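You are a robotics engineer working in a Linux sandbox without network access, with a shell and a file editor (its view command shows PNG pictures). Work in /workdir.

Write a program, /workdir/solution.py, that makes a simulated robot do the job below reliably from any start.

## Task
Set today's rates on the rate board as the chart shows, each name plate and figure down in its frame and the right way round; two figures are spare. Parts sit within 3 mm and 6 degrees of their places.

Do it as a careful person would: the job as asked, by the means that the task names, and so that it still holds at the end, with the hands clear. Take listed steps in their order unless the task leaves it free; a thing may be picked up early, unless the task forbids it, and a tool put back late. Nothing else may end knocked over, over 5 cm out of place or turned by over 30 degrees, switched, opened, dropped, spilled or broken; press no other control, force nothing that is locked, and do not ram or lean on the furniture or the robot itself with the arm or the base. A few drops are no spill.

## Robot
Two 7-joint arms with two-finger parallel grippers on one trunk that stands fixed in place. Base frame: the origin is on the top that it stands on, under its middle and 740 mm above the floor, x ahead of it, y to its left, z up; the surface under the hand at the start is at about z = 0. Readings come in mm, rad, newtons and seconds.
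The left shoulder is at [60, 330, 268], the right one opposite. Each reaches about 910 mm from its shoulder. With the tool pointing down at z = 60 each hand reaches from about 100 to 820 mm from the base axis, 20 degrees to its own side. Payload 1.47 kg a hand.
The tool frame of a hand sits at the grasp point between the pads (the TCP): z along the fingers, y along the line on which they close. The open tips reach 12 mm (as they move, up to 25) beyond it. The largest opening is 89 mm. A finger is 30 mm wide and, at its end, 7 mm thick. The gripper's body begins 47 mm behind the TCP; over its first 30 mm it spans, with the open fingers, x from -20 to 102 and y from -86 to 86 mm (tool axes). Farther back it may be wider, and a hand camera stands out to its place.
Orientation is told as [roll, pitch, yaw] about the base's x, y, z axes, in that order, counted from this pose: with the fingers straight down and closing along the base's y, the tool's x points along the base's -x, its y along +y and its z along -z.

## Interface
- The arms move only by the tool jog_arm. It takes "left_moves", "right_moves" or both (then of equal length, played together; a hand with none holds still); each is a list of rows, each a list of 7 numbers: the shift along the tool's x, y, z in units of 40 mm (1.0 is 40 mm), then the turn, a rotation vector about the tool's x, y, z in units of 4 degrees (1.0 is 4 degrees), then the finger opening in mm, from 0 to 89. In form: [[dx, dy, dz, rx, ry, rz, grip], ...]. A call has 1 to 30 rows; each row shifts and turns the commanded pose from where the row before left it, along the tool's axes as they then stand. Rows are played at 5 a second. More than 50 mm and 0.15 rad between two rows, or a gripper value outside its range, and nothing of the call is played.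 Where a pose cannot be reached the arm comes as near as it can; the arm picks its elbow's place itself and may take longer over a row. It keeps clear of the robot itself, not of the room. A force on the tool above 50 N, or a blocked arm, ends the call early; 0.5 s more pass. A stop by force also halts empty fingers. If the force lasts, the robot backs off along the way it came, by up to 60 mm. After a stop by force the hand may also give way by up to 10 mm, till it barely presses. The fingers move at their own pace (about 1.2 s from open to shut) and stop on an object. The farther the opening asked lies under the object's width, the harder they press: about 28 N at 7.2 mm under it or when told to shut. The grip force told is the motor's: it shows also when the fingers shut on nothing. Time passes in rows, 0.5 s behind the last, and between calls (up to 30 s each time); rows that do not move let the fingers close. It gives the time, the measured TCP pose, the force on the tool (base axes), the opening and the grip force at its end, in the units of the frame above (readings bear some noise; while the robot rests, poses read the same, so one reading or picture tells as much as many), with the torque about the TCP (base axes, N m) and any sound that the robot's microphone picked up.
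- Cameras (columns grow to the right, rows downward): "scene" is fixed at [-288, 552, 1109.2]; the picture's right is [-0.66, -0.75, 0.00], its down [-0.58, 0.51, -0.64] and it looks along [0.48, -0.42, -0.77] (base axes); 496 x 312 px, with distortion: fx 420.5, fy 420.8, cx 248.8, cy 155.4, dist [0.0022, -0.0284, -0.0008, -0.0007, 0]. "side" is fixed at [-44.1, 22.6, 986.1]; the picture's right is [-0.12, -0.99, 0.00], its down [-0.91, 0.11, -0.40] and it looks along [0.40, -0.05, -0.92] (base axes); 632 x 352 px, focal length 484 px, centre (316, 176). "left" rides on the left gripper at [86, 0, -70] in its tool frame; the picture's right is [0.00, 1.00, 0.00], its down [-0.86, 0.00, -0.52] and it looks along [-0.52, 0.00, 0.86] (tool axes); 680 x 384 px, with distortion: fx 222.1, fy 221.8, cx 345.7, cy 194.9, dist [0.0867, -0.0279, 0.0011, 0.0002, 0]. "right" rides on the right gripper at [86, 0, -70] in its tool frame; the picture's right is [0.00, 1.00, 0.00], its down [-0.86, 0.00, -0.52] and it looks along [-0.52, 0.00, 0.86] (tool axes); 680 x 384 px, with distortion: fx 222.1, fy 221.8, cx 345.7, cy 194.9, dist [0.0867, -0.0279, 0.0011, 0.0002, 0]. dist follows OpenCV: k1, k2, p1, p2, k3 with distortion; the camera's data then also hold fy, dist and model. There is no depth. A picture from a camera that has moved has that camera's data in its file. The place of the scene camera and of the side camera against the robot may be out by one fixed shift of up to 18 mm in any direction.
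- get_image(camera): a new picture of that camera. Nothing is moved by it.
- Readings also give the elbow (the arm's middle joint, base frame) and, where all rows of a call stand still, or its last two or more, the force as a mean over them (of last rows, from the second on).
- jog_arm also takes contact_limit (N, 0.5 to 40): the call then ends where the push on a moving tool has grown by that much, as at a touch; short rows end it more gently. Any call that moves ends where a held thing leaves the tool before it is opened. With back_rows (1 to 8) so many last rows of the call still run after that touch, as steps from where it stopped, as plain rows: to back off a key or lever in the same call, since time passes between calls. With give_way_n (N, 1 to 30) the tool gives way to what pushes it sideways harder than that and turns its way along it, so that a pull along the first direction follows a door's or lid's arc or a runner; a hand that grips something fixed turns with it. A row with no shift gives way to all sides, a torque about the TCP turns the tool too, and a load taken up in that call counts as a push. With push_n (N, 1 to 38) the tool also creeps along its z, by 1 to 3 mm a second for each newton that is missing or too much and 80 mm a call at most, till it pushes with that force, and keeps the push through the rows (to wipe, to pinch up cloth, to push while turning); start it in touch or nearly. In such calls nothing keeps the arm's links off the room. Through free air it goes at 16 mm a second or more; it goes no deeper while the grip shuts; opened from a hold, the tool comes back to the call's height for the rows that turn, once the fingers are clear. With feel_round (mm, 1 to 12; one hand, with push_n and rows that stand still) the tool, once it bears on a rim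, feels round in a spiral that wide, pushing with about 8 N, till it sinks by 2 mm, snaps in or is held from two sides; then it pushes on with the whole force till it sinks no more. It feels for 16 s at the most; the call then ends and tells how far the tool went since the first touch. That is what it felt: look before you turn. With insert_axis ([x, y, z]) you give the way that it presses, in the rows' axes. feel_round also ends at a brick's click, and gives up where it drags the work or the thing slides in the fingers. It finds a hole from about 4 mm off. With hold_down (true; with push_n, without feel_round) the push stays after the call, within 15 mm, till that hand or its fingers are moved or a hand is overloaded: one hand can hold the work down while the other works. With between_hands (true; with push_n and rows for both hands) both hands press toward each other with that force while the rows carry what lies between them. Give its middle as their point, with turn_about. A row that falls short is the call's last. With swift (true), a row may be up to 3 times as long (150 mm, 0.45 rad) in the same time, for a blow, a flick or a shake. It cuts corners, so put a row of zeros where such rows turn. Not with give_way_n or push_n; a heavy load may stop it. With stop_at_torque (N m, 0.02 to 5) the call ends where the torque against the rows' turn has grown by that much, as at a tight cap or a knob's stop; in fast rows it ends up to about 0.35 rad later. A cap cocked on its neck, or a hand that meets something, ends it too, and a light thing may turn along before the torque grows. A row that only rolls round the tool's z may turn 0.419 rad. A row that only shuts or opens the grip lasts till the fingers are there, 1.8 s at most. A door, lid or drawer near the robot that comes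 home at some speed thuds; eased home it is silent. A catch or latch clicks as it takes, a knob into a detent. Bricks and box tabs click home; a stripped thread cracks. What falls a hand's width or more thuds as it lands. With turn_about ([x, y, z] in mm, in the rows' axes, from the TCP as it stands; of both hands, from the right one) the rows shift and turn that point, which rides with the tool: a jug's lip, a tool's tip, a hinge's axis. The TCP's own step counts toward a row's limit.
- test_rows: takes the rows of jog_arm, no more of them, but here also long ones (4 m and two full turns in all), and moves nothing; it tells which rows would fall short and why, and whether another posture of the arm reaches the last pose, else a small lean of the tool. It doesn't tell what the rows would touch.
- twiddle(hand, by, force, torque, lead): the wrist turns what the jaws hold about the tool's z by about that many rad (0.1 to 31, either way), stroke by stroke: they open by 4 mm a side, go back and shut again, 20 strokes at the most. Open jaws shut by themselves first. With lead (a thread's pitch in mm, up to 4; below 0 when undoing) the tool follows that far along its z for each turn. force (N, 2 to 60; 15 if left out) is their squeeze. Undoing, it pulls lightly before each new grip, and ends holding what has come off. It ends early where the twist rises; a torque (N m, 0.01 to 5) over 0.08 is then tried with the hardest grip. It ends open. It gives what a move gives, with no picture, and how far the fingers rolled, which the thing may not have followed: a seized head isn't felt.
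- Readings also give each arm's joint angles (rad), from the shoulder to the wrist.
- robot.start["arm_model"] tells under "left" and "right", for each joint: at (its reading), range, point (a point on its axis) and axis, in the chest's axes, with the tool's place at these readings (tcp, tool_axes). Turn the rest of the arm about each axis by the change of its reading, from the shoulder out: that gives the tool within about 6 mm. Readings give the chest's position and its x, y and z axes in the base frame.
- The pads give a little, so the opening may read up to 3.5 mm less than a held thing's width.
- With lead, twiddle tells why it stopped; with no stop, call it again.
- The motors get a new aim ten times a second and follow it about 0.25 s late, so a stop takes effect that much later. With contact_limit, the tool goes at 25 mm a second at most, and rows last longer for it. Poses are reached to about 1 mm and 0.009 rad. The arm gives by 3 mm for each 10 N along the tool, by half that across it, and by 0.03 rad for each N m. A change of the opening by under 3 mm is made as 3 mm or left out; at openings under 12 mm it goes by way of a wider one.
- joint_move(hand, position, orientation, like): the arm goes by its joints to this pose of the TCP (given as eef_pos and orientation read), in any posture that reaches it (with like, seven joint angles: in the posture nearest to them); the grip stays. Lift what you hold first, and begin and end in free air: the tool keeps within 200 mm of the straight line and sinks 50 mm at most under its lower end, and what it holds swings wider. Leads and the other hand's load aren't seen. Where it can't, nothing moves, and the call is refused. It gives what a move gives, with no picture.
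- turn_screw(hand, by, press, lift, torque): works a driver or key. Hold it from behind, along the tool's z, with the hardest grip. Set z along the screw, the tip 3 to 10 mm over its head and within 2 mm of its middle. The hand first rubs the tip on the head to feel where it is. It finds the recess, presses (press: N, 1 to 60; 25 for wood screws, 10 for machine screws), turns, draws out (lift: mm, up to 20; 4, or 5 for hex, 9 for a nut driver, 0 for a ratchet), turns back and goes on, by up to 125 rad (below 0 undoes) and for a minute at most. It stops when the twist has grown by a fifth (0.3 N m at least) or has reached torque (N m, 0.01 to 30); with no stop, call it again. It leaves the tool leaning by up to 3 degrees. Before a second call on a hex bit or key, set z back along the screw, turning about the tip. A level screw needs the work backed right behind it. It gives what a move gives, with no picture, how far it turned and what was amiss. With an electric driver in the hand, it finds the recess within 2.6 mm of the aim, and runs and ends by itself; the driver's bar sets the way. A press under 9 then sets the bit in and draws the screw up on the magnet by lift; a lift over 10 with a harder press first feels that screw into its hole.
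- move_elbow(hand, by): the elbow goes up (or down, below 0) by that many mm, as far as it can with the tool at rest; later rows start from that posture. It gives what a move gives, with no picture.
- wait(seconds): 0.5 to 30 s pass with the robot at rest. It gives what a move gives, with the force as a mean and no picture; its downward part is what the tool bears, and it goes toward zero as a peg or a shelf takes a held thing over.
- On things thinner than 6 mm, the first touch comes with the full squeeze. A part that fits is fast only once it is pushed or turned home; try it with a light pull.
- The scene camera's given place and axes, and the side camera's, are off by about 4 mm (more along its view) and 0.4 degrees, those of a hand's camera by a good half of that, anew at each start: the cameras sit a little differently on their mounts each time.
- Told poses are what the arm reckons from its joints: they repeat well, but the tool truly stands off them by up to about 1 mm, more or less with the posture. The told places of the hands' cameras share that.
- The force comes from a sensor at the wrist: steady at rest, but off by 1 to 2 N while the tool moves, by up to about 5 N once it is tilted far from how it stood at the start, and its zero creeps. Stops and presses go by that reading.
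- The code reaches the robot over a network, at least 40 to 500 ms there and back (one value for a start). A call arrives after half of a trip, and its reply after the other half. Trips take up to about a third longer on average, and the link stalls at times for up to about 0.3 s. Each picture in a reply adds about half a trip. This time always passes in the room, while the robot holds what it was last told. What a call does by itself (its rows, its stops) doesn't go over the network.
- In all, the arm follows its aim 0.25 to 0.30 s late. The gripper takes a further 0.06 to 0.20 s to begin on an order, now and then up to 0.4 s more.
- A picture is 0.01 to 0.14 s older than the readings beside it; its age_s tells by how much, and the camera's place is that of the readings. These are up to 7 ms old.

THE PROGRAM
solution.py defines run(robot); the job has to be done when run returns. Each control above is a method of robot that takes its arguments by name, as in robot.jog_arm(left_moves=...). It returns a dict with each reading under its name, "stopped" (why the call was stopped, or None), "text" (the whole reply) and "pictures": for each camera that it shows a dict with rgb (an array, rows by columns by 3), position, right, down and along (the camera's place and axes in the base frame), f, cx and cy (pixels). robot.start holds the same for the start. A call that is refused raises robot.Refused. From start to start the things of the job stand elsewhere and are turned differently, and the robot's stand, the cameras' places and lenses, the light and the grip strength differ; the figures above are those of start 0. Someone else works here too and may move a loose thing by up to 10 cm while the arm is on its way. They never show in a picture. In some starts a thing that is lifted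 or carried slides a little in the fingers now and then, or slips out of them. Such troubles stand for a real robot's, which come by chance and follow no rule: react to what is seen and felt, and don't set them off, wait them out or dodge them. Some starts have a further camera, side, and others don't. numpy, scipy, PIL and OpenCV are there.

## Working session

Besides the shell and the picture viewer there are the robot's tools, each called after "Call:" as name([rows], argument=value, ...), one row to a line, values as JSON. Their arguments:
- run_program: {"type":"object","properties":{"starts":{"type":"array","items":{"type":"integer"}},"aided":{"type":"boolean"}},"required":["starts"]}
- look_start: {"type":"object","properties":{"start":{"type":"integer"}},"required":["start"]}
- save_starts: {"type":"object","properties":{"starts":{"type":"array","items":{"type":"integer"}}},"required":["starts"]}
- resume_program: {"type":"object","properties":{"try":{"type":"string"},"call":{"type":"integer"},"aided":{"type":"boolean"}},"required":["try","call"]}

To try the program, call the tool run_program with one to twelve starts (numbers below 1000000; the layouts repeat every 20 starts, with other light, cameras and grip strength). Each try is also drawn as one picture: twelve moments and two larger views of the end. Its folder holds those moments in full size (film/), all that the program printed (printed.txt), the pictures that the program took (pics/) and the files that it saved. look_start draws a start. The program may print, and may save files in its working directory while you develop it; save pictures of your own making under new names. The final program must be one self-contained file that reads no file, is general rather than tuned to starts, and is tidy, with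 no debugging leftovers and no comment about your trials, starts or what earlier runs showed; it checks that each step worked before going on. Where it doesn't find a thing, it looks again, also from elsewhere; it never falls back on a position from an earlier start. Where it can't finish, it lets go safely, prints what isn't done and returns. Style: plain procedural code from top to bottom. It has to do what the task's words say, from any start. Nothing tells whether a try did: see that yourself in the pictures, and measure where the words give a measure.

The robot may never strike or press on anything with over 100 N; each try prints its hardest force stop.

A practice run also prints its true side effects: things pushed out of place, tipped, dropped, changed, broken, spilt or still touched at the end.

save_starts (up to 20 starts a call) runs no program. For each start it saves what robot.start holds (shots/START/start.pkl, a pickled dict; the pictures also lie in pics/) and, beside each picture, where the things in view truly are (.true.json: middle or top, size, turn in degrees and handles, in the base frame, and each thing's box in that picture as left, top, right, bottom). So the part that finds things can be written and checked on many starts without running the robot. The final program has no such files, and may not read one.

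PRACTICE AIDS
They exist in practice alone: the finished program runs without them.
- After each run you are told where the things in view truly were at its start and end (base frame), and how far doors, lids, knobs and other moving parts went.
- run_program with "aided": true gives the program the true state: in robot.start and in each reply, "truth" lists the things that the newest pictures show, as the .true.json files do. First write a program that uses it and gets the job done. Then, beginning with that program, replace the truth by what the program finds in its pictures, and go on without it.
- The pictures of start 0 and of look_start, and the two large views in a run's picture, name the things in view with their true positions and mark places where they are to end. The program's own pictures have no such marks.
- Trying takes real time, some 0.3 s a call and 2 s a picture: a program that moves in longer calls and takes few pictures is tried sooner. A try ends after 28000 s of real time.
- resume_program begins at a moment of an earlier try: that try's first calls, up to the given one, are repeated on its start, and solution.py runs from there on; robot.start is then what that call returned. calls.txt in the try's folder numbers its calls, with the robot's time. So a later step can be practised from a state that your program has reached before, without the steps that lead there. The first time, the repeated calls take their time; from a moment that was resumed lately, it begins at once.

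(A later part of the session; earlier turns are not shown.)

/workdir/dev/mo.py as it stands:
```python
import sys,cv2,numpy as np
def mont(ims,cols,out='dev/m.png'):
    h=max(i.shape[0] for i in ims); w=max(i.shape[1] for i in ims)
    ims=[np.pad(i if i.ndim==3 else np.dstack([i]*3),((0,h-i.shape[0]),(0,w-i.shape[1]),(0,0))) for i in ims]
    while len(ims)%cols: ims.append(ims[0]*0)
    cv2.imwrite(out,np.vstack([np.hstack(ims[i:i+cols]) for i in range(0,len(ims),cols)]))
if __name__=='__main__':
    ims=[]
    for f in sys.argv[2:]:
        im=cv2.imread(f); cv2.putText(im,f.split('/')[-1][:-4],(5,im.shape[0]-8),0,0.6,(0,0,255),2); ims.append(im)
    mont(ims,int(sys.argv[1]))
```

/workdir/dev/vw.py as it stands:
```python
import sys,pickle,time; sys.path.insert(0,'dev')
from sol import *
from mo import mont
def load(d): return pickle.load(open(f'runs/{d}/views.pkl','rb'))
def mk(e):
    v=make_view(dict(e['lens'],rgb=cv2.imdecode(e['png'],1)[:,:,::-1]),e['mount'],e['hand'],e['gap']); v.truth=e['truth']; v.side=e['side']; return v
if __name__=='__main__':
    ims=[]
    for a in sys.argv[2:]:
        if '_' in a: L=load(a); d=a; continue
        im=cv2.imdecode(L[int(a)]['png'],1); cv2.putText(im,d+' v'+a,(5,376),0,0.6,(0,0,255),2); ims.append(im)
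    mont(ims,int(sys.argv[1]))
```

Call:
run_program(starts=[0,7,12,4,11,15,8,5], aided=true)

```text
start 0: the program ran to its end; ended at 546 s after 359 calls; force stops 0; side effects: none; picture: runs/010_start0/film.png
truly, at the start (base frame, mm): rate board middle [333.0, 30.0, 11.0], turned -90.0 degrees; roasted gram plate middle [304.0, 302.0, 13.0], turned -88.0 degrees; ratlami sev plate middle [246.0, 309.0, 13.0], turned -92.0 degrees; aloo sev plate middle [420.0, 303.0, 13.0], turned -89.0 degrees; gathiya plate middle [362.0, 307.0, 13.0], turned -91.0 degrees; figure one tile middle [362.0, -265.0, 13.0], turned -88.0 degrees; figure six tile middle [246.0, -327.0, 13.0], turned -83.0 degrees; figure two tile middle [420.0, -203.0, 13.0], turned -85.0 degrees; figure seven tile middle [173.0, -312.0, 9.0], turned -172.0 degrees; figure two tile middle [304.0, -327.0, 13.0], turned -94.0 degrees; figure four tile middle [420.0, -265.0, 13.0], turned -83.0 degrees; figure three tile middle [304.0, -203.0, 13.0], turned -99.0 degrees; figure five tile middle [362.0, -327.0, 13.0], turned -84.0 degrees; rate chart middle [628.0, 30.0, 132.0], turned -90.0 degrees; figure eight tile middle [304.0, -265.0, 13.0], turned -85.0 degrees; figure tray middle [333.0, -265.0, 7.0], turned -90.0 degrees
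truly, at the end (base frame, mm): rate board middle [333.0, 30.0, 11.0], turned -90.0 degrees; roasted gram plate middle [405.0, 98.0, 25.0], turned -90.0 degrees; ratlami sev plate middle [347.0, 97.0, 25.0], turned -90.0 degrees; aloo sev plate middle [288.0, 97.0, 25.0], turned -90.0 degrees; gathiya plate middle [231.0, 99.0, 25.0], turned -90.0 degrees; figure one tile middle [406.0, -26.0, 25.0], turned -90.0 degrees; figure six tile middle [405.0, -80.0, 25.0], turned -89.0 degrees; figure two tile middle [289.0, -26.0, 25.0], turned -90.0 degrees; figure seven tile middle [347.0, -81.0, 25.0], turned -90.0 degrees; figure two tile middle [347.0, -26.0, 25.0], turned -89.0 degrees; figure four tile middle [289.0, -81.0, 25.0], turned -90.0 degrees; figure three tile middle [231.0, -27.0, 25.0], turned -90.0 degrees; figure five tile middle [231.0, -79.0, 25.0], turned -90.0 degrees; name plate tray middle [333.0, 305.0, 7.0], turned -90.0 degrees; figure eight tile middle [304.0, -265.0, 13.0], turned -85.0 degrees; figure tray middle [333.0, -265.0, 7.0], turned -90.0 degrees
The rates are set as the chart shows.

start 7: the program ran to its end; ended at 556 s after 399 calls; force stops 0; side effects: none; picture: runs/010_start7/film.png
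truly, at the start (base frame, mm): rate board middle [333.0, 80.0, 11.0], turned -90.0 degrees; roasted gram plate middle [301.0, 379.0, 13.0], turned -85.0 degrees; ratlami sev plate middle [242.0, 383.0, 13.0], turned -89.0 degrees; aloo sev plate middle [417.0, 387.0, 13.0], turned -86.0 degrees; gathiya plate middle [358.0, 387.0, 13.0], turned -88.0 degrees; figure one tile middle [363.0, -237.0, 13.0], turned -91.0 degrees; figure six tile middle [280.0, -293.0, 13.0], turned 160.0 degrees; figure two tile middle [425.0, -178.0, 13.0], turned -88.0 degrees; figure seven tile middle [251.0, -169.0, 13.0], turned -98.0 degrees; figure two tile middle [170.0, -285.0, 9.0], turned -139.0 degrees; figure four tile middle [421.0, -240.0, 13.0], turned -86.0 degrees; figure three tile middle [309.0, -172.0, 13.0], turned -102.0 degrees; figure five tile middle [360.0, -299.0, 13.0], turned -87.0 degrees; figure tray middle [334.0, -235.0, 7.0], turned -93.0 degrees; figure eight tile middle [305.0, -234.0, 13.0], turned -88.0 degrees; figure zero tile middle [248.0, -231.0, 13.0], turned -94.0 degrees
truly, at the end (base frame, mm): rate board middle [333.0, 80.0, 11.0], turned -90.0 degrees; roasted gram plate middle [405.0, 148.0, 25.0], turned -90.0 degrees; ratlami sev plate middle [347.0, 148.0, 25.0], turned -90.0 degrees; aloo sev plate middle [289.0, 149.0, 25.0], turned -90.0 degrees; gathiya plate middle [230.0, 148.0, 25.0], turned -90.0 degrees; figure one tile middle [405.0, 24.0, 25.0], turned -90.0 degrees; figure six tile middle [405.0, -29.0, 25.0], turned -89.0 degrees; figure two tile middle [290.0, 25.0, 25.0], turned -90.0 degrees; figure seven tile middle [348.0, -29.0, 25.0], turned -90.0 degrees; figure two tile middle [347.0, 24.0, 25.0], turned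 -90.0 degrees; figure four tile middle [289.0, -30.0, 25.0], turned -90.0 degrees; figure three tile middle [232.0, 24.0, 25.0], turned -90.0 degrees; figure five tile middle [232.0, -30.0, 25.0], turned -90.0 degrees; name plate tray middle [330.0, 384.0, 7.0], turned -87.0 degrees; figure eight tile middle [306.0, -234.0, 13.0], turned -88.0 degrees; figure tray middle [335.0, -235.0, 7.0], turned -93.0 degrees
The rates are set as the chart shows.

start 12: the program ran to its end; ended at 1377 s after 1470 calls; force stops 0; side effects: none; picture: runs/010_start12/film.png
truly, at the start (base frame, mm): rate board middle [333.0, 30.0, 11.0], turned -90.0 degrees; roasted gram plate middle [299.0, 324.0, 13.0], turned -90.0 degrees; ratlami sev plate middle [241.0, 334.0, 13.0], turned -94.0 degrees; aloo sev plate middle [415.0, 320.0, 13.0], turned -91.0 degrees; gathiya plate middle [357.0, 327.0, 13.0], turned -93.0 degrees; figure one tile middle [362.0, -265.0, 13.0], turned -88.0 degrees; figure six tile middle [171.0, -298.0, 9.0], turned -125.0 degrees; figure two tile middle [420.0, -203.0, 13.0], turned -85.0 degrees; figure seven tile middle [246.0, -203.0, 13.0], turned -95.0 degrees; figure two tile middle [304.0, -327.0, 13.0], turned -94.0 degrees; figure four tile middle [420.0, -265.0, 13.0], turned -83.0 degrees; figure three tile middle [304.0, -203.0, 13.0], turned -99.0 degrees; figure five tile middle [362.0, -327.0, 13.0], turned -84.0 degrees; rate chart middle [628.0, 30.0, 132.0], turned -90.0 degrees; figure eight tile middle [304.0, -265.0, 13.0], turned -85.0 degrees; figure tray middle [333.0, -265.0, 7.0], turned -90.0 degrees
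truly, at the end (base frame, mm): rate board middle [333.0, 30.0, 11.0], turned -90.0 degrees; roasted gram plate middle [404.0, 98.0, 25.0], turned -90.0 degrees; ratlami sev plate middle [346.0, 98.0, 25.0], turned -90.0 degrees; aloo sev plate middle [288.0, 98.0, 25.0], turned -90.0 degrees; gathiya plate middle [231.0, 99.0, 25.0], turned -90.0 degrees; figure one tile middle [405.0, -25.0, 25.0], turned -91.0 degrees; figure six tile middle [405.0, -80.0, 25.0], turned -91.0 degrees; figure two tile middle [288.0, -25.0, 25.0], turned -90.0 degrees; figure seven tile middle [347.0, -79.0, 25.0], turned -90.0 degrees; figure two tile middle [347.0, -25.0, 25.0], turned -90.0 degrees; figure four tile middle [288.0, -80.0, 25.0], turned -90.0 degrees; figure three tile middle [230.0, -25.0, 25.0], turned -90.0 degrees; figure five tile middle [231.0, -80.0, 25.0], turned -90.0 degrees; name plate tray middle [328.0, 326.0, 7.0], turned -92.0 degrees; figure eight tile middle [300.0, -265.0, 13.0], turned -85.0 degrees; figure tray middle [329.0, -265.0, 7.0], turned -90.0 degrees
The rates are set as the chart shows.

start 4: the program ran to its end; ended at 539 s after 417 calls; force stops 0; side effects: none; picture: runs/010_start4/film.png
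truly, at the start (base frame, mm): rate board middle [283.0, 130.0, 11.0], turned -90.0 degrees; roasted gram plate middle [254.0, 402.0, 13.0], turned -88.0 degrees; ratlami sev plate middle [196.0, 409.0, 13.0], turned -92.0 degrees; aloo sev plate middle [370.0, 403.0, 13.0], turned -89.0 degrees; gathiya plate middle [312.0, 407.0, 13.0], turned -91.0 degrees; figure one tile middle [312.0, -165.0, 13.0], turned -88.0 degrees; figure six tile middle [123.0, -193.0, 9.0], turned -160.0 degrees; figure two tile middle [370.0, -103.0, 13.0], turned -85.0 degrees; figure seven tile middle [196.0, -103.0, 13.0], turned -95.0 degrees; figure two tile middle [119.0, -132.0, 9.0], turned 108.0 degrees; figure four tile middle [370.0, -165.0, 13.0], turned -83.0 degrees; figure three tile middle [254.0, -103.0, 13.0], turned -99.0 degrees; figure five tile middle [312.0, -227.0, 13.0], turned -84.0 degrees; rate chart middle [578.0, 130.0, 132.0], turned -90.0 degrees; figure eight tile middle [254.0, -165.0, 13.0], turned -85.0 degrees; figure tray middle [283.0, -165.0, 7.0], turned -90.0 degrees
truly, at the end (base frame, mm): rate board middle [283.0, 130.0, 11.0], turned -90.0 degrees; roasted gram plate middle [355.0, 198.0, 25.0], turned -90.0 degrees; ratlami sev plate middle [297.0, 198.0, 25.0], turned -90.0 degrees; aloo sev plate middle [239.0, 198.0, 25.0], turned -90.0 degrees; gathiya plate middle [181.0, 199.0, 25.0], turned -90.0 degrees; figure one tile middle [355.0, 74.0, 25.0], turned -90.0 degrees; figure six tile middle [355.0, 20.0, 25.0], turned -90.0 degrees; figure two tile middle [239.0, 74.0, 25.0], turned -90.0 degrees; figure seven tile middle [297.0, 20.0, 25.0], turned -90.0 degrees; figure two tile middle [297.0, 74.0, 25.0], turned -90.0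 degrees; figure four tile middle [238.0, 20.0, 25.0], turned -90.0 degrees; figure three tile middle [181.0, 74.0, 25.0], turned -90.0 degrees; figure five tile middle [180.0, 19.0, 25.0], turned -90.0 degrees; name plate tray middle [283.0, 405.0, 7.0], turned -90.0 degrees; figure eight tile middle [254.0, -165.0, 13.0], turned -85.0 degrees; figure tray middle [283.0, -165.0, 7.0], turned -90.0 degrees
The rates are set as the chart shows.

start 11: the program ran to its end; ended at 559 s after 369 calls; force stops 0; side effects: none; picture: runs/010_start11/film.png
truly, at the start (base frame, mm): rate board middle [283.0, 80.0, 11.0], turned -90.0 degrees; roasted gram plate middle [254.0, 352.0, 13.0], turned -88.0 degrees; ratlami sev plate middle [196.0, 359.0, 13.0], turned -92.0 degrees; aloo sev plate middle [370.0, 353.0, 13.0], turned -89.0 degrees; gathiya plate middle [312.0, 357.0, 13.0], turned -91.0 degrees; figure one tile middle [312.0, -215.0, 13.0], turned -88.0 degrees; figure six tile middle [188.0, -288.0, 13.0], turned 94.0 degrees; figure two tile middle [370.0, -153.0, 13.0], turned -85.0 degrees; figure seven tile middle [120.0, -192.0, 9.0], turned -85.0 degrees; figure two tile middle [254.0, -277.0, 13.0], turned -94.0 degrees; figure four tile middle [370.0, -215.0, 13.0], turned -83.0 degrees; figure three tile middle [254.0, -153.0, 13.0], turned -99.0 degrees; figure five tile middle [312.0, -277.0, 13.0], turned -84.0 degrees; rate chart middle [578.0, 80.0, 132.0], turned -90.0 degrees; figure tray middle [283.0, -215.0, 7.0], turned -90.0 degrees; figure eight tile middle [254.0, -215.0, 13.0], turned -85.0 degrees
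truly, at the end (base frame, mm): rate board middle [283.0, 80.0, 11.0], turned -90.0 degrees; roasted gram plate middle [356.0, 147.0, 25.0], turned -90.0 degrees; ratlami sev plate middle [297.0, 147.0, 25.0], turned -90.0 degrees; aloo sev plate middle [238.0, 148.0, 25.0], turned -90.0 degrees; gathiya plate middle [181.0, 148.0, 25.0], turned -90.0 degrees; figure one tile middle [355.0, 25.0, 25.0], turned -91.0 degrees; figure six tile middle [355.0, -29.0, 25.0], turned -90.0 degrees; figure two tile middle [240.0, 23.0, 25.0], turned -90.0 degrees; figure seven tile middle [298.0, -30.0, 25.0], turned -90.0 degrees; figure two tile middle [296.0, 25.0, 25.0], turned -90.0 degrees; figure four tile middle [239.0, -31.0, 25.0], turned -90.0 degrees; figure three tile middle [181.0, 24.0, 25.0], turned -90.0 degrees; figure five tile middle [182.0, -30.0, 25.0], turned -90.0 degrees; name plate tray middle [283.0, 355.0, 7.0], turned -90.0 degrees; figure eight tile middle [254.0, -215.0, 13.0], turned -85.0 degrees; figure tray middle [283.0, -215.0, 7.0], turned -90.0 degrees
The rates are set as the chart shows.

start 15: the program ran to its end; ended at 510 s after 381 calls; force stops 0; side effects: none; picture: runs/010_start15/film.png
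truly, at the start (base frame, mm): rate board middle [333.0, -20.0, 11.0], turned -90.0 degrees; roasted gram plate middle [303.0, 258.0, 13.0], turned -87.0 degrees; ratlami sev plate middle [245.0, 263.0, 13.0], turned -91.0 degrees; aloo sev plate middle [419.0, 261.0, 13.0], turned -88.0 degrees; gathiya plate middle [361.0, 264.0, 13.0], turned -90.0 degrees; figure one tile middle [362.0, -315.0, 13.0], turned -88.0 degrees; figure six tile middle [234.0, -403.0, 13.0], turned 104.0 degrees; figure two tile middle [420.0, -253.0, 13.0], turned -85.0 degrees; figure seven tile middle [175.0, -355.0, 9.0], turned 59.0 degrees; figure two tile middle [304.0, -377.0, 13.0], turned -94.0 degrees; figure four tile middle [420.0, -315.0, 13.0], turned -83.0 degrees; figure three tile middle [304.0, -253.0, 13.0], turned -99.0 degrees; figure five tile middle [362.0, -377.0, 13.0], turned -84.0 degrees; figure eight tile middle [304.0, -315.0, 13.0], turned -85.0 degrees; figure tray middle [333.0, -315.0, 7.0], turned -90.0 degrees; figure zero tile middle [246.0, -315.0, 13.0], turned -91.0 degrees
truly, at the end (base frame, mm): rate board middle [333.0, -20.0, 11.0], turned -90.0 degrees; roasted gram plate middle [404.0, 49.0, 25.0], turned -90.0 degrees; ratlami sev plate middle [346.0, 48.0, 25.0], turned -90.0 degrees; aloo sev plate middle [289.0, 48.0, 25.0], turned -90.0 degrees; gathiya plate middle [231.0, 48.0, 25.0], turned -90.0 degrees; figure one tile middle [405.0, -76.0, 25.0], turned -90.0 degrees; figure six tile middle [405.0, -130.0, 25.0], turned -90.0 degrees; figure two tile middle [347.0, -76.0, 25.0], turned -90.0 degrees; figure seven tile middle [347.0, -130.0, 25.0], turned -90.0 degrees; figure two tile middle [289.0, -76.0, 25.0], turned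 -90.0 degrees; figure four tile middle [288.0, -129.0, 25.0], turned -90.0 degrees; figure three tile middle [232.0, -76.0, 25.0], turned -91.0 degrees; figure five tile middle [231.0, -130.0, 25.0], turned -90.0 degrees; figure eight tile middle [304.0, -315.0, 13.0], turned -85.0 degrees; figure tray middle [333.0, -315.0, 7.0], turned -90.0 degrees; figure zero tile middle [246.0, -315.0, 13.0], turned -91.0 degrees
The rates are set as the chart shows.

start 8: the program ran to its end; ended at 505 s after 374 calls; force stops 0; side effects: none; picture: runs/010_start8/film.png
truly, at the start (base frame, mm): rate board middle [333.0, 80.0, 11.0], turned -90.0 degrees; roasted gram plate middle [304.0, 352.0, 13.0], turned -88.0 degrees; ratlami sev plate middle [246.0, 359.0, 13.0], turned -92.0 degrees; aloo sev plate middle [420.0, 353.0, 13.0], turned -89.0 degrees; gathiya plate middle [362.0, 357.0, 13.0], turned -91.0 degrees; figure one tile middle [370.0, -239.0, 13.0], turned -92.0 degrees; figure six tile middle [170.0, -231.0, 9.0], turned 83.0 degrees; figure two tile middle [432.0, -182.0, 13.0], turned -89.0 degrees; figure seven tile middle [171.0, -125.0, 9.0], turned -88.0 degrees; figure two tile middle [228.0, -306.0, 13.0], turned -12.0 degrees; figure four tile middle [428.0, -243.0, 13.0], turned -87.0 degrees; figure three tile middle [317.0, -174.0, 13.0], turned -103.0 degrees; figure five tile middle [366.0, -301.0, 13.0], turned -88.0 degrees; figure tray middle [341.0, -237.0, 7.0], turned -94.0 degrees; figure eight tile middle [312.0, -235.0, 13.0], turned -89.0 degrees; rate chart middle [628.0, 80.0, 132.0], turned -90.0 degrees
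truly, at the end (base frame, mm): rate board middle [333.0, 80.0, 11.0], turned -90.0 degrees; roasted gram plate middle [404.0, 149.0, 25.0], turned -90.0 degrees; ratlami sev plate middle [347.0, 147.0, 25.0], turned -90.0 degrees; aloo sev plate middle [289.0, 147.0, 25.0], turned -90.0 degrees; gathiya plate middle [231.0, 149.0, 25.0], turned -90.0 degrees; figure one tile middle [405.0, 25.0, 25.0], turned -90.0 degrees; figure six tile middle [404.0, -29.0, 25.0], turned -90.0 degrees; figure two tile middle [289.0, 24.0, 25.0], turned -90.0 degrees; figure seven tile middle [348.0, -29.0, 25.0], turned -90.0 degrees; figure two tile middle [346.0, 24.0, 25.0], turned -90.0 degrees; figure four tile middle [290.0, -30.0, 25.0], turned -90.0 degrees; figure three tile middle [231.0, 24.0, 25.0], turned -90.0 degrees; figure five tile middle [232.0, -30.0, 25.0], turned -90.0 degrees; name plate tray middle [333.0, 355.0, 7.0], turned -90.0 degrees; figure eight tile middle [312.0, -235.0, 13.0], turned -89.0 degrees; figure tray middle [341.0, -237.0, 7.0], turned -94.0 degrees
The rates are set as the chart shows.

start 5: the program ran to its end; ended at 471 s after 368 calls; force stops 0; side effects: none; picture: runs/010_start5/film.png
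truly, at the start (base frame, mm): rate board middle [333.0, 80.0, 11.0], turned -90.0 degrees; roasted gram plate middle [304.0, 352.0, 13.0], turned -88.0 degrees; ratlami sev plate middle [246.0, 359.0, 13.0], turned -92.0 degrees; aloo sev plate middle [420.0, 353.0, 13.0], turned -89.0 degrees; gathiya plate middle [362.0, 357.0, 13.0], turned -91.0 degrees; figure one tile middle [368.0, -230.0, 13.0], turned -86.0 degrees; figure six tile middle [169.0, -194.0, 9.0], turned -100.0 degrees; figure two tile middle [424.0, -166.0, 13.0], turned -83.0 degrees; figure seven tile middle [251.0, -171.0, 13.0], turned -93.0 degrees; figure two tile middle [285.0, -297.0, 13.0], turned -115.0 degrees; figure four tile middle [426.0, -228.0, 13.0], turned -82.0 degrees; figure three tile middle [308.0, -169.0, 13.0], turned -97.0 degrees; figure five tile middle [370.0, -292.0, 13.0], turned -83.0 degrees; rate chart middle [628.0, 80.0, 132.0], turned -90.0 degrees; figure eight tile middle [310.0, -231.0, 13.0], turned -83.0 degrees; figure tray middle [339.0, -231.0, 7.0], turned -88.0 degrees
truly, at the end (base frame, mm): rate board middle [333.0, 80.0, 11.0], turned -90.0 degrees; roasted gram plate middle [404.0, 149.0, 25.0], turned -90.0 degrees; ratlami sev plate middle [346.0, 148.0, 25.0], turned -90.0 degrees; aloo sev plate middle [289.0, 148.0, 25.0], turned -90.0 degrees; gathiya plate middle [231.0, 149.0, 25.0], turned -90.0 degrees; figure one tile middle [406.0, 25.0, 25.0], turned -90.0 degrees; figure six tile middle [405.0, -30.0, 25.0], turned -90.0 degrees; figure two tile middle [289.0, 24.0, 25.0], turned -90.0 degrees; figure seven tile middle [348.0, -30.0, 25.0], turned -90.0 degrees; figure two tile middle [347.0, 24.0, 25.0], turned -90.0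 degrees; figure four tile middle [290.0, -30.0, 25.0], turned -90.0 degrees; figure three tile middle [231.0, 25.0, 25.0], turned -90.0 degrees; figure five tile middle [231.0, -30.0, 25.0], turned -90.0 degrees; name plate tray middle [333.0, 355.0, 7.0], turned -90.0 degrees; figure eight tile middle [310.0, -231.0, 13.0], turned -83.0 degrees; figure tray middle [339.0, -231.0, 7.0], turned -88.0 degrees
The rates are set as the chart shows.
```

```bash
cd /workdir; for s in 0 7 4 11 15 8 5; do echo "== $s"; grep -v '  short' runs/010_start$s/out.txt | grep -E 'STOP|SOUND|REF|UNREA|False|None|END' | cut -c1-200; done
```

```text
== 0
 545.5 #359 END real 593 cpu 38 views 105
== 7
 162.8 #105   STOP jog_arm stopped in row 5 (left hand): the held thing left the tool; the commanded pose is now the measured one
 183.8 #123 take False v40 359.0 386.1 22.2 -88.0 0.0 0.0 gap 88.8 held None seen None doubted TRUE 425 365 22 -88.0 t0
 190.7 #129 examine left Gathiya None last v43 359.0 386.1 22.2 -88.0 0.0 0.0 TRUE 425 365 22 -88.0 t0
 306.2 #202   STOP jog_arm stopped in row 1 (right hand): the held thing left the tool; the commanded pose is now the measured one
 334.2 #225 take False v69 170.9 -283.9 17.9 -139.8 0.0 0.0 gap 88.4 held 6.6 -0.0 -23.6 180.0 25.0 0.0 seen None  TRUE 170 -285 18 -139.0 t0
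 352.5 #240 take False v72 170.8 -283.9 17.6 -139.3 0.0 0.0 gap 88.8 held 1.5 -0.0 -28.1 180.0 25.0 0.0 seen None  TRUE 170 -285 18 -139.0 t0
 555.5 #399 END real 628 cpu 50 views 117
== 4
 103.3 #70 take False v24 197.1 409.2 21.6 -91.9 0.0 0.0 gap 88.4 held None seen None doubted TRUE 269 405 22 -92.0 t0
 110.7 #76 examine left Ratlami Sev None last v27 197.1 409.2 21.6 -91.9 0.0 0.0 TRUE 269 405 22 -92.0 t0
 138.5 #90 take False v30 269.7 405.2 21.9 -91.9 0.0 0.0 gap 88.4 held -0.7 0.0 -26.3 0.0 0.0 0.0 seen None  TRUE 269 405 22 -92.0 t0
 158.9 #107 take False v34 269.9 405.2 22.0 -91.9 0.0 0.0 gap 88.9 held 20.1 -0.0 -27.3 -180.0 0.0 0.0 seen None  TRUE 269 405 22 -92.0 t0
 539.0 #417 END real 640 cpu 54 views 122
== 11
 558.8 #369 END real 626 cpu 38 views 107
== 15
 509.4 #381 END real 585 cpu 40 views 111
== 8
 177.6 #125 take False v40 362.7 356.7 22.0 -91.2 0.0 0.0 gap 88.8 held None seen None doubted TRUE 438 360 22 -95.0 t0
 184.7 #131 examine left Gathiya None last v43 362.7 356.7 22.0 -91.2 0.0 0.0 TRUE 438 360 22 -95.0 t0
 505.0 #374 END real 578 cpu 46 views 111
== 5
 471.4 #368 END real 538 cpu 39 views 107
```

```bash
cd /workdir && grep -v '  short' runs/010_start12/out.txt | awk '/examine right 6/{f=1} f' | grep -vE 'sits_in True|follow_slide|lower' | grep -E ' 6 |choose|take|UNRE|STOP|inspect' | cut -c1-170 | head -120
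```

```text
 321.0 #197 examine right 6 ['v60', 'v61'] last v61 172.2 -296.8 19.3 -123.9 0.0 0.0 TRUE 171 -298 18 -125.0 t0
 321.0 #204 choose_grasp ([180, 0, 25, 14], 19.0)
 339.1 #214 take False v62 171.7 -297.4 18.3 -125.0 0.0 0.0 gap 88.9 held 1.0 -0.0 -25.8 180.0 25.0 0.0 seen None  TRUE 171 -298 18 -125.0 t0
 343.2 #218 examine right 6 ['v63', 'v64'] last v64 171.9 -297.1 19.1 -124.1 0.0 0.0 TRUE 171 -298 18 -125.0 t0
 343.2 #232 choose_grasp ([180, 7, 15, 6], 31.8)
 357.4 #238 take False v65 171.9 -297.1 19.1 -124.1 0.0 0.0 gap 88.9 held None seen None doubted TRUE 171 -298 18 -125.0 t0
 362.1 #242 examine right 6 ['v66', 'v67'] last v67 171.6 -297.3 18.6 -124.0 0.0 0.0 TRUE 171 -298 18 -125.0 t0
 362.1 #257 choose_grasp ([180, 7, 25, 6], 31.7)
 382.8 #267 take False v68 171.4 -297.7 18.0 -124.8 0.0 0.0 gap 88.9 held -5.5 -0.0 -29.6 180.0 25.0 0.0 seen None doubted TRUE 171 -298 18 -125.0 t0
 387.0 #271 examine right 6 ['v69', 'v70'] last v70 171.5 -297.3 18.6 -124.1 0.0 0.0 TRUE 171 -298 18 -125.0 t0
 387.0 #294 choose_grasp ([180, 0, 15, 14], 41.5)
 409.6 #304 take False v71 171.3 -297.6 18.1 -124.9 0.0 0.0 gap 88.9 held -0.3 0.0 -24.0 180.0 15.0 0.0 seen None doubted TRUE 171 -298 18 -125.0 t0
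 414.6 #308 examine right 6 ['v72', 'v73'] last v73 171.4 -297.4 18.5 -124.0 0.0 0.0 TRUE 171 -298 18 -125.0 t0
 414.6 #340 choose_grasp ([180, 7, 15, 6], 52.0)
 440.4 #350 take False v74 171.4 -297.4 18.5 -124.0 0.0 0.0 gap 88.6 held -8.0 0.0 -24.8 180.0 15.0 0.0 seen None doubted TRUE 171 -298 18 -125.0 t0
 445.3 #354 examine right 6 ['v75', 'v76'] last v76 172.0 -296.8 19.4 -123.7 0.0 0.0 TRUE 171 -298 18 -125.0 t0
 445.3 #389 choose_grasp ([180, 0, 25, 14], 58.1)
 471.4 #399 take False v77 171.5 -297.6 18.2 -125.5 0.0 0.0 gap 88.6 held -0.3 -0.0 -26.1 180.0 25.0 0.0 seen None doubted TRUE 171 -298 18 -125.0 t0
 475.5 #403 examine right 6 ['v78', 'v79'] last v79 171.0 -297.5 18.1 -124.0 0.0 0.0 TRUE 171 -298 18 -125.0 t0
 475.5 #443 choose_grasp ([180, 7, 25, 6], 70.9)
 503.6 #453 take False v80 172.1 -297.6 18.0 -124.8 -2.4 -0.3 gap 88.9 held -4.8 -0.0 -29.8 180.0 25.0 0.0 seen None doubted TRUE 171 -298 18 -125.0 t0
 507.8 #458 choose_grasp ([180, 0, 0, 14], -3.8)
 517.4 #465 take True v84 304.2 -326.8 22.0 -93.8 0.0 0.0 gap 33.8 held -0.0 -0.0 -14.7 -180.0 0.0 0.0 seen 1.1 -0.2 -13.5 -179.9 0.2 0.0  TRUE 304 -327 22 -94.0 t0
 544.2 #484 choose_grasp ([180, 0, 0, 14], -3.8)
 554.6 #491 take True v91 245.9 -203.0 22.4 -95.0 0.0 0.0 gap 33.8 held -0.7 -0.0 -15.4 -180.0 0.0 0.0 seen 0.7 -0.2 -13.8 179.8 -1.2 -0.2  TRUE 246 -203 22 -95.0 t0
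 579.9 #510 choose_grasp ([180, 0, 0, 14], -3.8)
 589.2 #517 take True v98 420.3 -203.1 22.2 -85.2 0.0 0.0 gap 33.8 held 0.2 -0.0 -14.3 -180.0 0.0 0.0 seen 1.6 -0.1 -13.0 -179.8 0.5 0.1  TRUE 419 -203 22 -85.0 t0
 613.4 #535 choose_grasp ([180, 0, 0, 14], -3.8)
 623.2 #542 take True v105 420.2 -264.6 22.9 -83.0 0.0 0.0 gap 33.8 held -0.0 -0.0 -14.5 -180.0 0.0 0.0 seen 0.8 -0.1 -13.9 179.9 1.1 0.4  TRUE 419 -265 22 -84.0 t0
 649.0 #561 choose_grasp ([180, 0, 0, 14], -3.8)
 658.8 #568 take True v112 304.1 -203.0 22.0 -98.7 0.0 0.0 gap 33.8 held 0.1 -0.0 -14.7 -180.0 0.0 0.0 seen 1.0 -0.0 -13.4 179.4 0.1 -0.5  TRUE 303 -203 22 -99.0 t0
 684.4 #587 choose_grasp ([180, 0, 0, 14], -3.8)
 694.5 #594 take True v119 362.2 -326.7 22.6 -84.2 0.0 0.0 gap 33.8 held 0.5 -0.0 -14.4 -180.0 0.0 0.0 seen 1.1 -0.0 -13.4 179.9 1.5 0.2  TRUE 361 -327 22 -85.0 t0
 719.1 #611 inspect False
 739.5 #619 examine right 6 ['v127', 'v128'] last v128 171.7 -297.3 18.7 -123.9 0.0 0.0 TRUE 171 -298 18 -125.0 t0
 739.5 #626 choose_grasp ([180, 0, 25, 14], 18.6)
 757.2 #636 take False v129 171.3 -297.8 17.9 -124.7 0.0 0.0 gap 88.9 held 0.9 -0.0 -25.9 180.0 25.0 0.0 seen None  TRUE 171 -298 18 -125.0 t0
 761.3 #640 examine right 6 ['v130', 'v131'] last v131 171.9 -297.0 18.8 -123.9 0.0 0.0 TRUE 171 -298 18 -125.0 t0
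 761.3 #658 choose_grasp ([180, 7, 25, 6], 32.1)
 782.9 #668 take False v132 171.8 -297.2 18.4 -124.3 0.0 0.0 gap 88.6 held -6.2 -0.0 -29.1 180.0 25.0 0.0 seen None  TRUE 171 -298 18 -125.0 t0
 787.3 #672 examine right 6 ['v133', 'v134'] last v134 172.2 -296.7 19.5 -123.9 0.0 0.0 TRUE 171 -298 18 -125.0 t0
 787.3 #696 choose_grasp ([180, 0, 15, 14], 43.0)
 810.2 #706 take False v135 171.9 -297.1 18.9 -124.5 0.0 0.0 gap 88.6 held -0.7 0.0 -22.1 180.0 15.0 0.0 seen None  TRUE 171 -298 18 -125.0 t0
 815.2 #710 examine right 6 ['v136', 'v137'] last v137 172.0 -297.0 19.1 -124.1 0.0 0.0 TRUE 171 -298 18 -125.0 t0
 815.2 #740 choose_grasp ([180, 7, 25, 6], 52.4)
 839.8 #750 take False v138 171.6 -297.5 18.3 -124.6 0.0 0.0 gap 88.6 held -6.2 -0.0 -28.8 180.0 25.0 0.0 seen None  TRUE 171 -298 18 -125.0 t0
 844.0 #754 examine right 6 ['v139', 'v140'] last v140 172.3 -296.6 19.5 -123.8 0.0 0.0 TRUE 171 -298 18 -125.0 t0
 844.0 #789 choose_grasp ([180, 0, 15, 14], 62.9)
 864.0 #795 take False v141 172.8 -296.2 19.0 -124.9 -1.4 -0.4 gap 88.6 held None seen None doubted TRUE 171 -298 18 -125.0 t0
 868.8 #799 examine right 6 ['v142', 'v143'] last v143 171.7 -297.2 18.7 -123.8 0.0 0.0 TRUE 171 -298 18 -125.0 t0
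 868.8 #836 choose_grasp ([180, 0, 15, 14], 61.5)
 895.5 #846 take False v144 171.2 -297.7 17.7 -124.5 0.0 0.0 gap 88.6 held -0.5 0.0 -23.3 180.0 15.0 0.0 seen None doubted TRUE 171 -298 18 -125.0 t0
 900.5 #850 examine right 6 ['v145', 'v146'] last v146 172.0 -297.1 18.8 -124.2 0.0 0.0 TRUE 171 -298 18 -125.0 t0
 900.5 #891 choose_grasp ([180, 7, 15, 6], 72.9)
 928.2 #901 take False v147 172.0 -297.1 18.8 -124.2 0.0 0.0 gap 88.9 held -7.0 0.0 -24.0 180.0 15.0 0.0 seen None doubted TRUE 171 -298 18 -125.0 t0
 934.4 #905 inspect False
 953.5 #913 examine right 6 ['v152', 'v153'] last v153 172.0 -296.9 19.2 -124.1 0.0 0.0 TRUE 171 -298 18 -125.0 t0
 953.5 #920 choose_grasp ([180, 0, 25, 14], 19.4)
 972.0 #930 take False v154 171.4 -297.5 18.2 -125.4 0.0 0.0 gap 88.9 held -0.3 -0.0 -23.7 180.0 25.0 0.0 seen None  TRUE 171 -298 18 -125.0 t0
 976.1 #934 examine right 6 ['v155', 'v156'] last v156 172.2 -296.8 19.4 -124.0 0.0 0.0 TRUE 171 -298 18 -125.0 t0
 976.1 #949 choose_grasp ([180, 7, 25, 6], 32.1)
 996.5 #959 take False v157 171.7 -297.5 18.3 -125.2 0.0 0.0 gap 88.6 held -5.9 -0.0 -29.1 180.0 25.0 0.0 seen None  TRUE 171 -298 18 -125.0 t0
1000.7 #963 examine right 6 ['v158', 'v159'] last v159 171.5 -297.1 18.5 -124.1 0.0 0.0 TRUE 171 -298 18 -125.0 t0
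1000.7 #985 choose_grasp ([180, 0, 15, 14], 41.9)
1023.1 #995 take False v160 171.6 -297.1 18.5 -124.5 0.0 0.0 gap 88.6 held -0.7 0.0 -22.3 180.0 15.0 0.0 seen None  TRUE 171 -298 18 -125.0 t0
1028.2 #999 examine right 6 ['v161', 'v162'] last v162 172.4 -296.4 19.8 -123.7 0.0 0.0 TRUE 171 -298 18 -125.0 t0
1028.2 #1031 choose_grasp ([180, 7, 25, 6], 52.8)
1054.1 #1041 take False v163 171.8 -297.2 18.5 -125.3 0.0 0.0 gap 88.9 held -6.2 -0.0 -28.1 180.0 25.0 0.0 seen None  TRUE 171 -298 18 -125.0 t0
1058.2 #1045 examine right 6 ['v164', 'v165'] last v165 172.5 -296.7 19.6 -123.7 0.0 0.0 TRUE 171 -298 18 -125.0 t0
1058.2 #1081 choose_grasp ([180, 0, 15, 14], 62.9)
1084.9 #1091 take False v166 171.9 -297.2 18.6 -124.3 0.0 0.0 gap 88.9 held -0.9 0.0 -21.9 180.0 15.0 0.0 seen None  TRUE 171 -298 18 -125.0 t0
1089.9 #1095 examine right 6 ['v167', 'v168'] last v168 172.0 -296.8 19.1 -123.9 0.0 0.0 TRUE 171 -298 18 -125.0 t0
1089.9 #1134 choose_grasp ([180, 7, 25, 6], 72.4)
1111.5 #1140 take False v169 172.4 -297.6 18.1 -124.6 -1.9 -0.2 gap 88.9 held None seen None doubted TRUE 171 -298 18 -125.0 t0
1115.6 #1144 examine right 6 ['v170', 'v171'] last v171 171.6 -297.3 18.8 -124.0 0.0 0.0 TRUE 171 -298 18 -125.0 t0
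1115.6 #1183 choose_grasp ([180, 0, 25, 6], 72.6)
1143.1 #1193 take False v172 172.3 -297.4 18.3 -124.0 -1.4 -0.2 gap 88.6 held 1.1 -0.0 -27.6 180.0 25.0 0.0 seen None doubted TRUE 171 -298 18 -125.0 t0
1148.4 #1197 inspect False
1168.4 #1205 examine right 6 ['v177', 'v178'] last v178 171.6 -297.2 18.5 -124.0 0.0 0.0 TRUE 171 -298 18 -125.0 t0
1168.4 #1214 choose_grasp ([180, 0, 25, 14], 19.0)
1187.0 #1224 take False v179 171.6 -297.3 18.4 -124.2 0.0 0.0 gap 88.9 held -0.6 -0.0 -25.1 180.0 25.0 0.0 seen None  TRUE 171 -298 18 -125.0 t0
1191.1 #1228 examine right 6 ['v180', 'v181'] last v181 171.7 -297.3 18.6 -124.1 0.0 0.0 TRUE 171 -298 18 -125.0 t0
1191.1 #1245 choose_grasp ([180, 7, 25, 6], 32.8)
1212.5 #1255 take False v182 171.5 -297.6 18.1 -124.6 0.0 0.0 gap 88.6 held -5.4 -0.0 -28.4 180.0 25.0 0.0 seen None  TRUE 171 -298 18 -125.0 t0
1216.7 #1259 examine right 6 ['v183', 'v184'] last v184 171.6 -297.1 18.6 -124.1 0.0 0.0 TRUE 171 -298 18 -125.0 t0
1216.7 #1285 choose_grasp ([180, 0, 15, 14], 43.1)
1240.3 #1295 take False v185 171.7 -297.2 18.5 -124.7 0.0 0.0 gap 88.9 held -0.7 0.0 -22.4 180.0 15.0 0.0 seen None  TRUE 171 -298 18 -125.0 t0
1245.3 #1299 examine right 6 ['v186', 'v187'] last v187 171.8 -297.1 18.9 -123.9 0.0 0.0 TRUE 171 -298 18 -125.0 t0
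1245.3 #1329 choose_grasp ([180, 0, 25, 6], 52.6)
1269.9 #1339 take False v188 171.5 -297.5 18.2 -124.7 0.0 0.0 gap 88.9 held 0.6 -0.0 -27.1 180.0 25.0 0.0 seen None  TRUE 171 -298 18 -125.0 t0
1274.1 #1343 examine right 6 ['v189', 'v190'] last v190 172.1 -296.8 19.4 -123.7 0.0 0.0 TRUE 171 -298 18 -125.0 t0
1274.1 #1376 choose_grasp ([180, 7, 15, 14], 60.0)
1293.9 #1382 take False v191 172.1 -296.8 19.4 -123.7 0.0 0.0 gap 88.9 held None seen None doubted TRUE 171 -298 18 -125.0 t0
1298.6 #1386 examine right 6 ['v192', 'v193'] last v193 172.1 -296.9 19.3 -123.9 0.0 0.0 TRUE 171 -298 18 -125.0 t0
1298.6 #1419 choose_grasp ([180, 7, 15, 14], 60.0)
1318.9 #1426 take True v195 172.1 -296.9 19.3 -123.9 0.0 0.0 gap 33.8 held -8.6 0.0 -19.6 180.0 15.0 0.0 seen -8.1 0.0 -21.3 179.6 14.4 -3.2 doubted TRUE 172 -299 19 -125
1369.1 #1465 examine right 6 ['v205', 'v206'] last v206 406.2 -80.1 34.2 -90.5 0.0 0.0 TRUE 405 -80 34 -91.0 t0
1373.5 #1469 inspect True
```

```bash
cd /workdir && python3 dev/vw.py 3 010_start12 60 62 65 010_start7 69 010_start4 30 34; grep -v '  short' runs/010_start7/out.txt | awk '$1>150 && $1<200 || $1>295 && $1<385' | cut -c1-190; echo; grep -v '  short' runs/010_start4/out.txt | awk '$1>110 && $1<200' | cut -c1-190
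```

```text
 155.9 #101 take True v34 416.9 385.5 21.8 -86.0 0.0 0.0 gap 34.0 held -0.7 0.0 -15.0 0.0 0.0 0.0 seen -0.7 -0.3 -15.2 -0.2 -0.1 0.3  TRUE 416 386 22 -86.0 t0
 160.8 #104 follow_slide v35 held -0.7 0.0 -15.0 0.0 0.0 0.0 | 290.1 145.8 66.2 -89.9 -0.2 0.0 TRUE 290 147 66 -90.0 t0
 162.8 #105   STOP jog_arm stopped in row 5 (left hand): the held thing left the tool; the commanded pose is now the measured one
 163.6 #106 lower h 11.1 289.1 146.7 34.0 -90.0 0.0 0.0
 171.9 #113 examine left Aloo Sev ['v36', 'v37'] last v37 289.8 147.7 33.7 -90.0 0.0 0.0 TRUE 289 149 34 -90.0 t0
 171.9 #113 sits_in True -0.9 0.6 -0.3 0.0 0.0 0.0
 176.8 #117 examine left Gathiya ['v38', 'v39'] last v39 359.0 386.1 22.2 -88.0 0.0 0.0 TRUE 358 387 22 -88.0 t0
 176.8 #118 choose_grasp ([0, 0, 0, 14], -3.8)
 183.8 #123 take False v40 359.0 386.1 22.2 -88.0 0.0 0.0 gap 88.8 held None seen None doubted TRUE 425 365 22 -88.0 t0
 190.7 #129 parts_in v41 Gat(425,364,22,-87)
 190.7 #129 parts_in v42 Gat(424,364,22,-87)
 190.7 #129 parts_in v43 Gat(425,363,22,-87)
 190.7 #129 examine left Gathiya None last v43 359.0 386.1 22.2 -88.0 0.0 0.0 TRUE 425 365 22 -88.0 t0
 300.0 #198 take True v63 281.6 -292.8 22.0 160.1 0.0 0.0 gap 34.0 held 0.2 -0.0 -15.6 -180.0 0.0 0.0 seen 1.4 -0.2 -14.1 179.6 0.6 -0.7  TRUE 280 -294 22 160.0 t0
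 305.4 #201 follow_slide v64 held 0.2 -0.0 -15.6 -180.0 0.0 0.0 | 406.0 -29.6 64.8 -89.9 -0.2 -0.0 TRUE 405 -29 34 -89.0 t0
 306.2 #202   STOP jog_arm stopped in row 1 (right hand): the held thing left the tool; the commanded pose is now the measured one
 307.1 #203 lower h 30.7 406.2 -29.2 34.0 -89.9 0.0 0.0
 314.8 #210 examine right 6 ['v65', 'v66'] last v66 406.2 -28.1 33.9 -89.0 0.0 0.0 TRUE 405 -29 34 -89.0 t0
 314.8 #210 sits_in True -0.8 -0.3 -0.1 0.9 0.0 0.0
 319.6 #214 examine right 2 ['v67', 'v68'] last v68 170.6 -284.3 17.3 -139.7 0.0 0.0 TRUE 170 -285 18 -139.0 t0
 319.6 #215 choose_grasp ([180, -7, 25, 14], 7.5)
 334.2 #225 take False v69 170.9 -283.9 17.9 -139.8 0.0 0.0 gap 88.4 held 6.6 -0.0 -23.6 180.0 25.0 0.0 seen None  TRUE 170 -285 18 -139.0 t0
 337.8 #229 examine right 2 ['v70', 'v71'] last v71 170.6 -284.1 17.3 -139.5 0.0 0.0 TRUE 170 -285 18 -139.0 t0
 337.8 #230 choose_grasp ([180, 0, 25, 6], 21.1)
 352.5 #240 take False v72 170.8 -283.9 17.6 -139.3 0.0 0.0 gap 88.8 held 1.5 -0.0 -28.1 180.0 25.0 0.0 seen None  TRUE 170 -285 18 -139.0 t0
 356.2 #244 examine right 2 ['v73', 'v74'] last v74 170.6 -284.0 17.6 -139.7 0.0 0.0 TRUE 170 -285 18 -139.0 t0
 356.2 #245 choose_grasp ([180, -7, 15, 14], 32.1)
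 367.2 #252 take True v76 170.5 -284.2 17.3 -139.7 0.0 0.0 gap 34.0 held 5.3 0.0 -15.5 180.0 15.0 0.0 seen 5.0 -0.2 -15.1 179.6 16.6 -0.2  TRUE 169 -284 18 -140.0 t0
 373.2 #255 follow_slide v77 held 5.3 0.0 -15.5 180.0 15.0 0.0 | 350.0 23.8 65.1 -90.2 -0.2 -0.1 TRUE 349 22 66 -90.0 t0
 378.3 #258 lower h -0.1 347.9 25.0 34.0 -90.0 0.0 0.0

 110.7 #76 parts_in v25 Alo(371,402,21,-88) Rat(270,405,22,-91) Gat(313,407,22,-91)
 110.7 #76 parts_in v26 Gat(312,406,21,-91) Alo(370,402,22,-88) Rat(269,405,21,-92)
 110.7 #76 parts_in v27 Rat(269,404,21,-91) Gat(312,406,21,-91) Alo(371,402,20,-89)
 110.7 #76 examine left Ratlami Sev None last v27 197.1 409.2 21.6 -91.9 0.0 0.0 TRUE 269 405 22 -92.0 t0
 122.3 #80 examine left Ratlami Sev ['v28', 'v29'] last v29 269.8 405.2 22.0 -91.9 0.0 0.0 TRUE 269 405 22 -92.0 t0
 122.3 #81 choose_grasp ([0, 0, 0, 6], 9.8)
 138.5 #90 take False v30 269.7 405.2 21.9 -91.9 0.0 0.0 gap 88.4 held -0.7 0.0 -26.3 0.0 0.0 0.0 seen None  TRUE 269 405 22 -92.0 t0
 144.8 #96 examine left Ratlami Sev ['v32', 'v33'] last v33 269.9 405.2 22.0 -91.9 0.0 0.0 TRUE 269 405 22 -92.0 t0
 144.8 #97 choose_grasp ([180, -20, 0, 6], 19.9)
 158.9 #107 take False v34 269.9 405.2 22.0 -91.9 0.0 0.0 gap 88.9 held 20.1 -0.0 -27.3 -180.0 0.0 0.0 seen None  TRUE 269 405 22 -92.0 t0
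 162.3 #111 examine left Ratlami Sev ['v35', 'v36'] last v36 269.9 405.5 21.9 -91.9 0.0 0.0 TRUE 269 405 22 -92.0 t0
 162.3 #112 choose_grasp ([0, 20, 15, 6], 27.6)
 174.7 #120 take True v38 269.8 405.6 22.1 -91.9 0.0 0.0 gap 34.1 held -20.4 0.0 -24.9 0.0 -15.0 0.0 seen -20.8 -0.2 -25.3 -0.1 -14.8 0.3  TRUE 269 405 22 -92.0 t0
 178.7 #123 follow_slide v39 held -20.4 0.0 -24.9 0.0 -15.0 0.0 | 298.5 197.4 65.3 -90.2 0.0 -0.1 TRUE 297 197 65 -90.0 t0
 184.0 #127 lower h 0.7 298.0 198.2 34.0 -89.9 0.0 0.0
 194.9 #136 examine left Ratlami Sev ['v41', 'v42'] last v42 298.5 197.5 34.0 -89.8 0.0 0.0 TRUE 297 198 34 -90.0 t0
 194.9 #136 sits_in True 0.3 0.3 0.0 0.3 0.0 0.0
 199.6 #140 examine left Aloo Sev ['v43', 'v44'] last v44 371.0 403.2 22.1 -89.1 0.0 0.0 TRUE 370 403 22 -89.0 t0
 199.6 #141 choose_grasp ([0, 0, 0, 14], -3.8)
```

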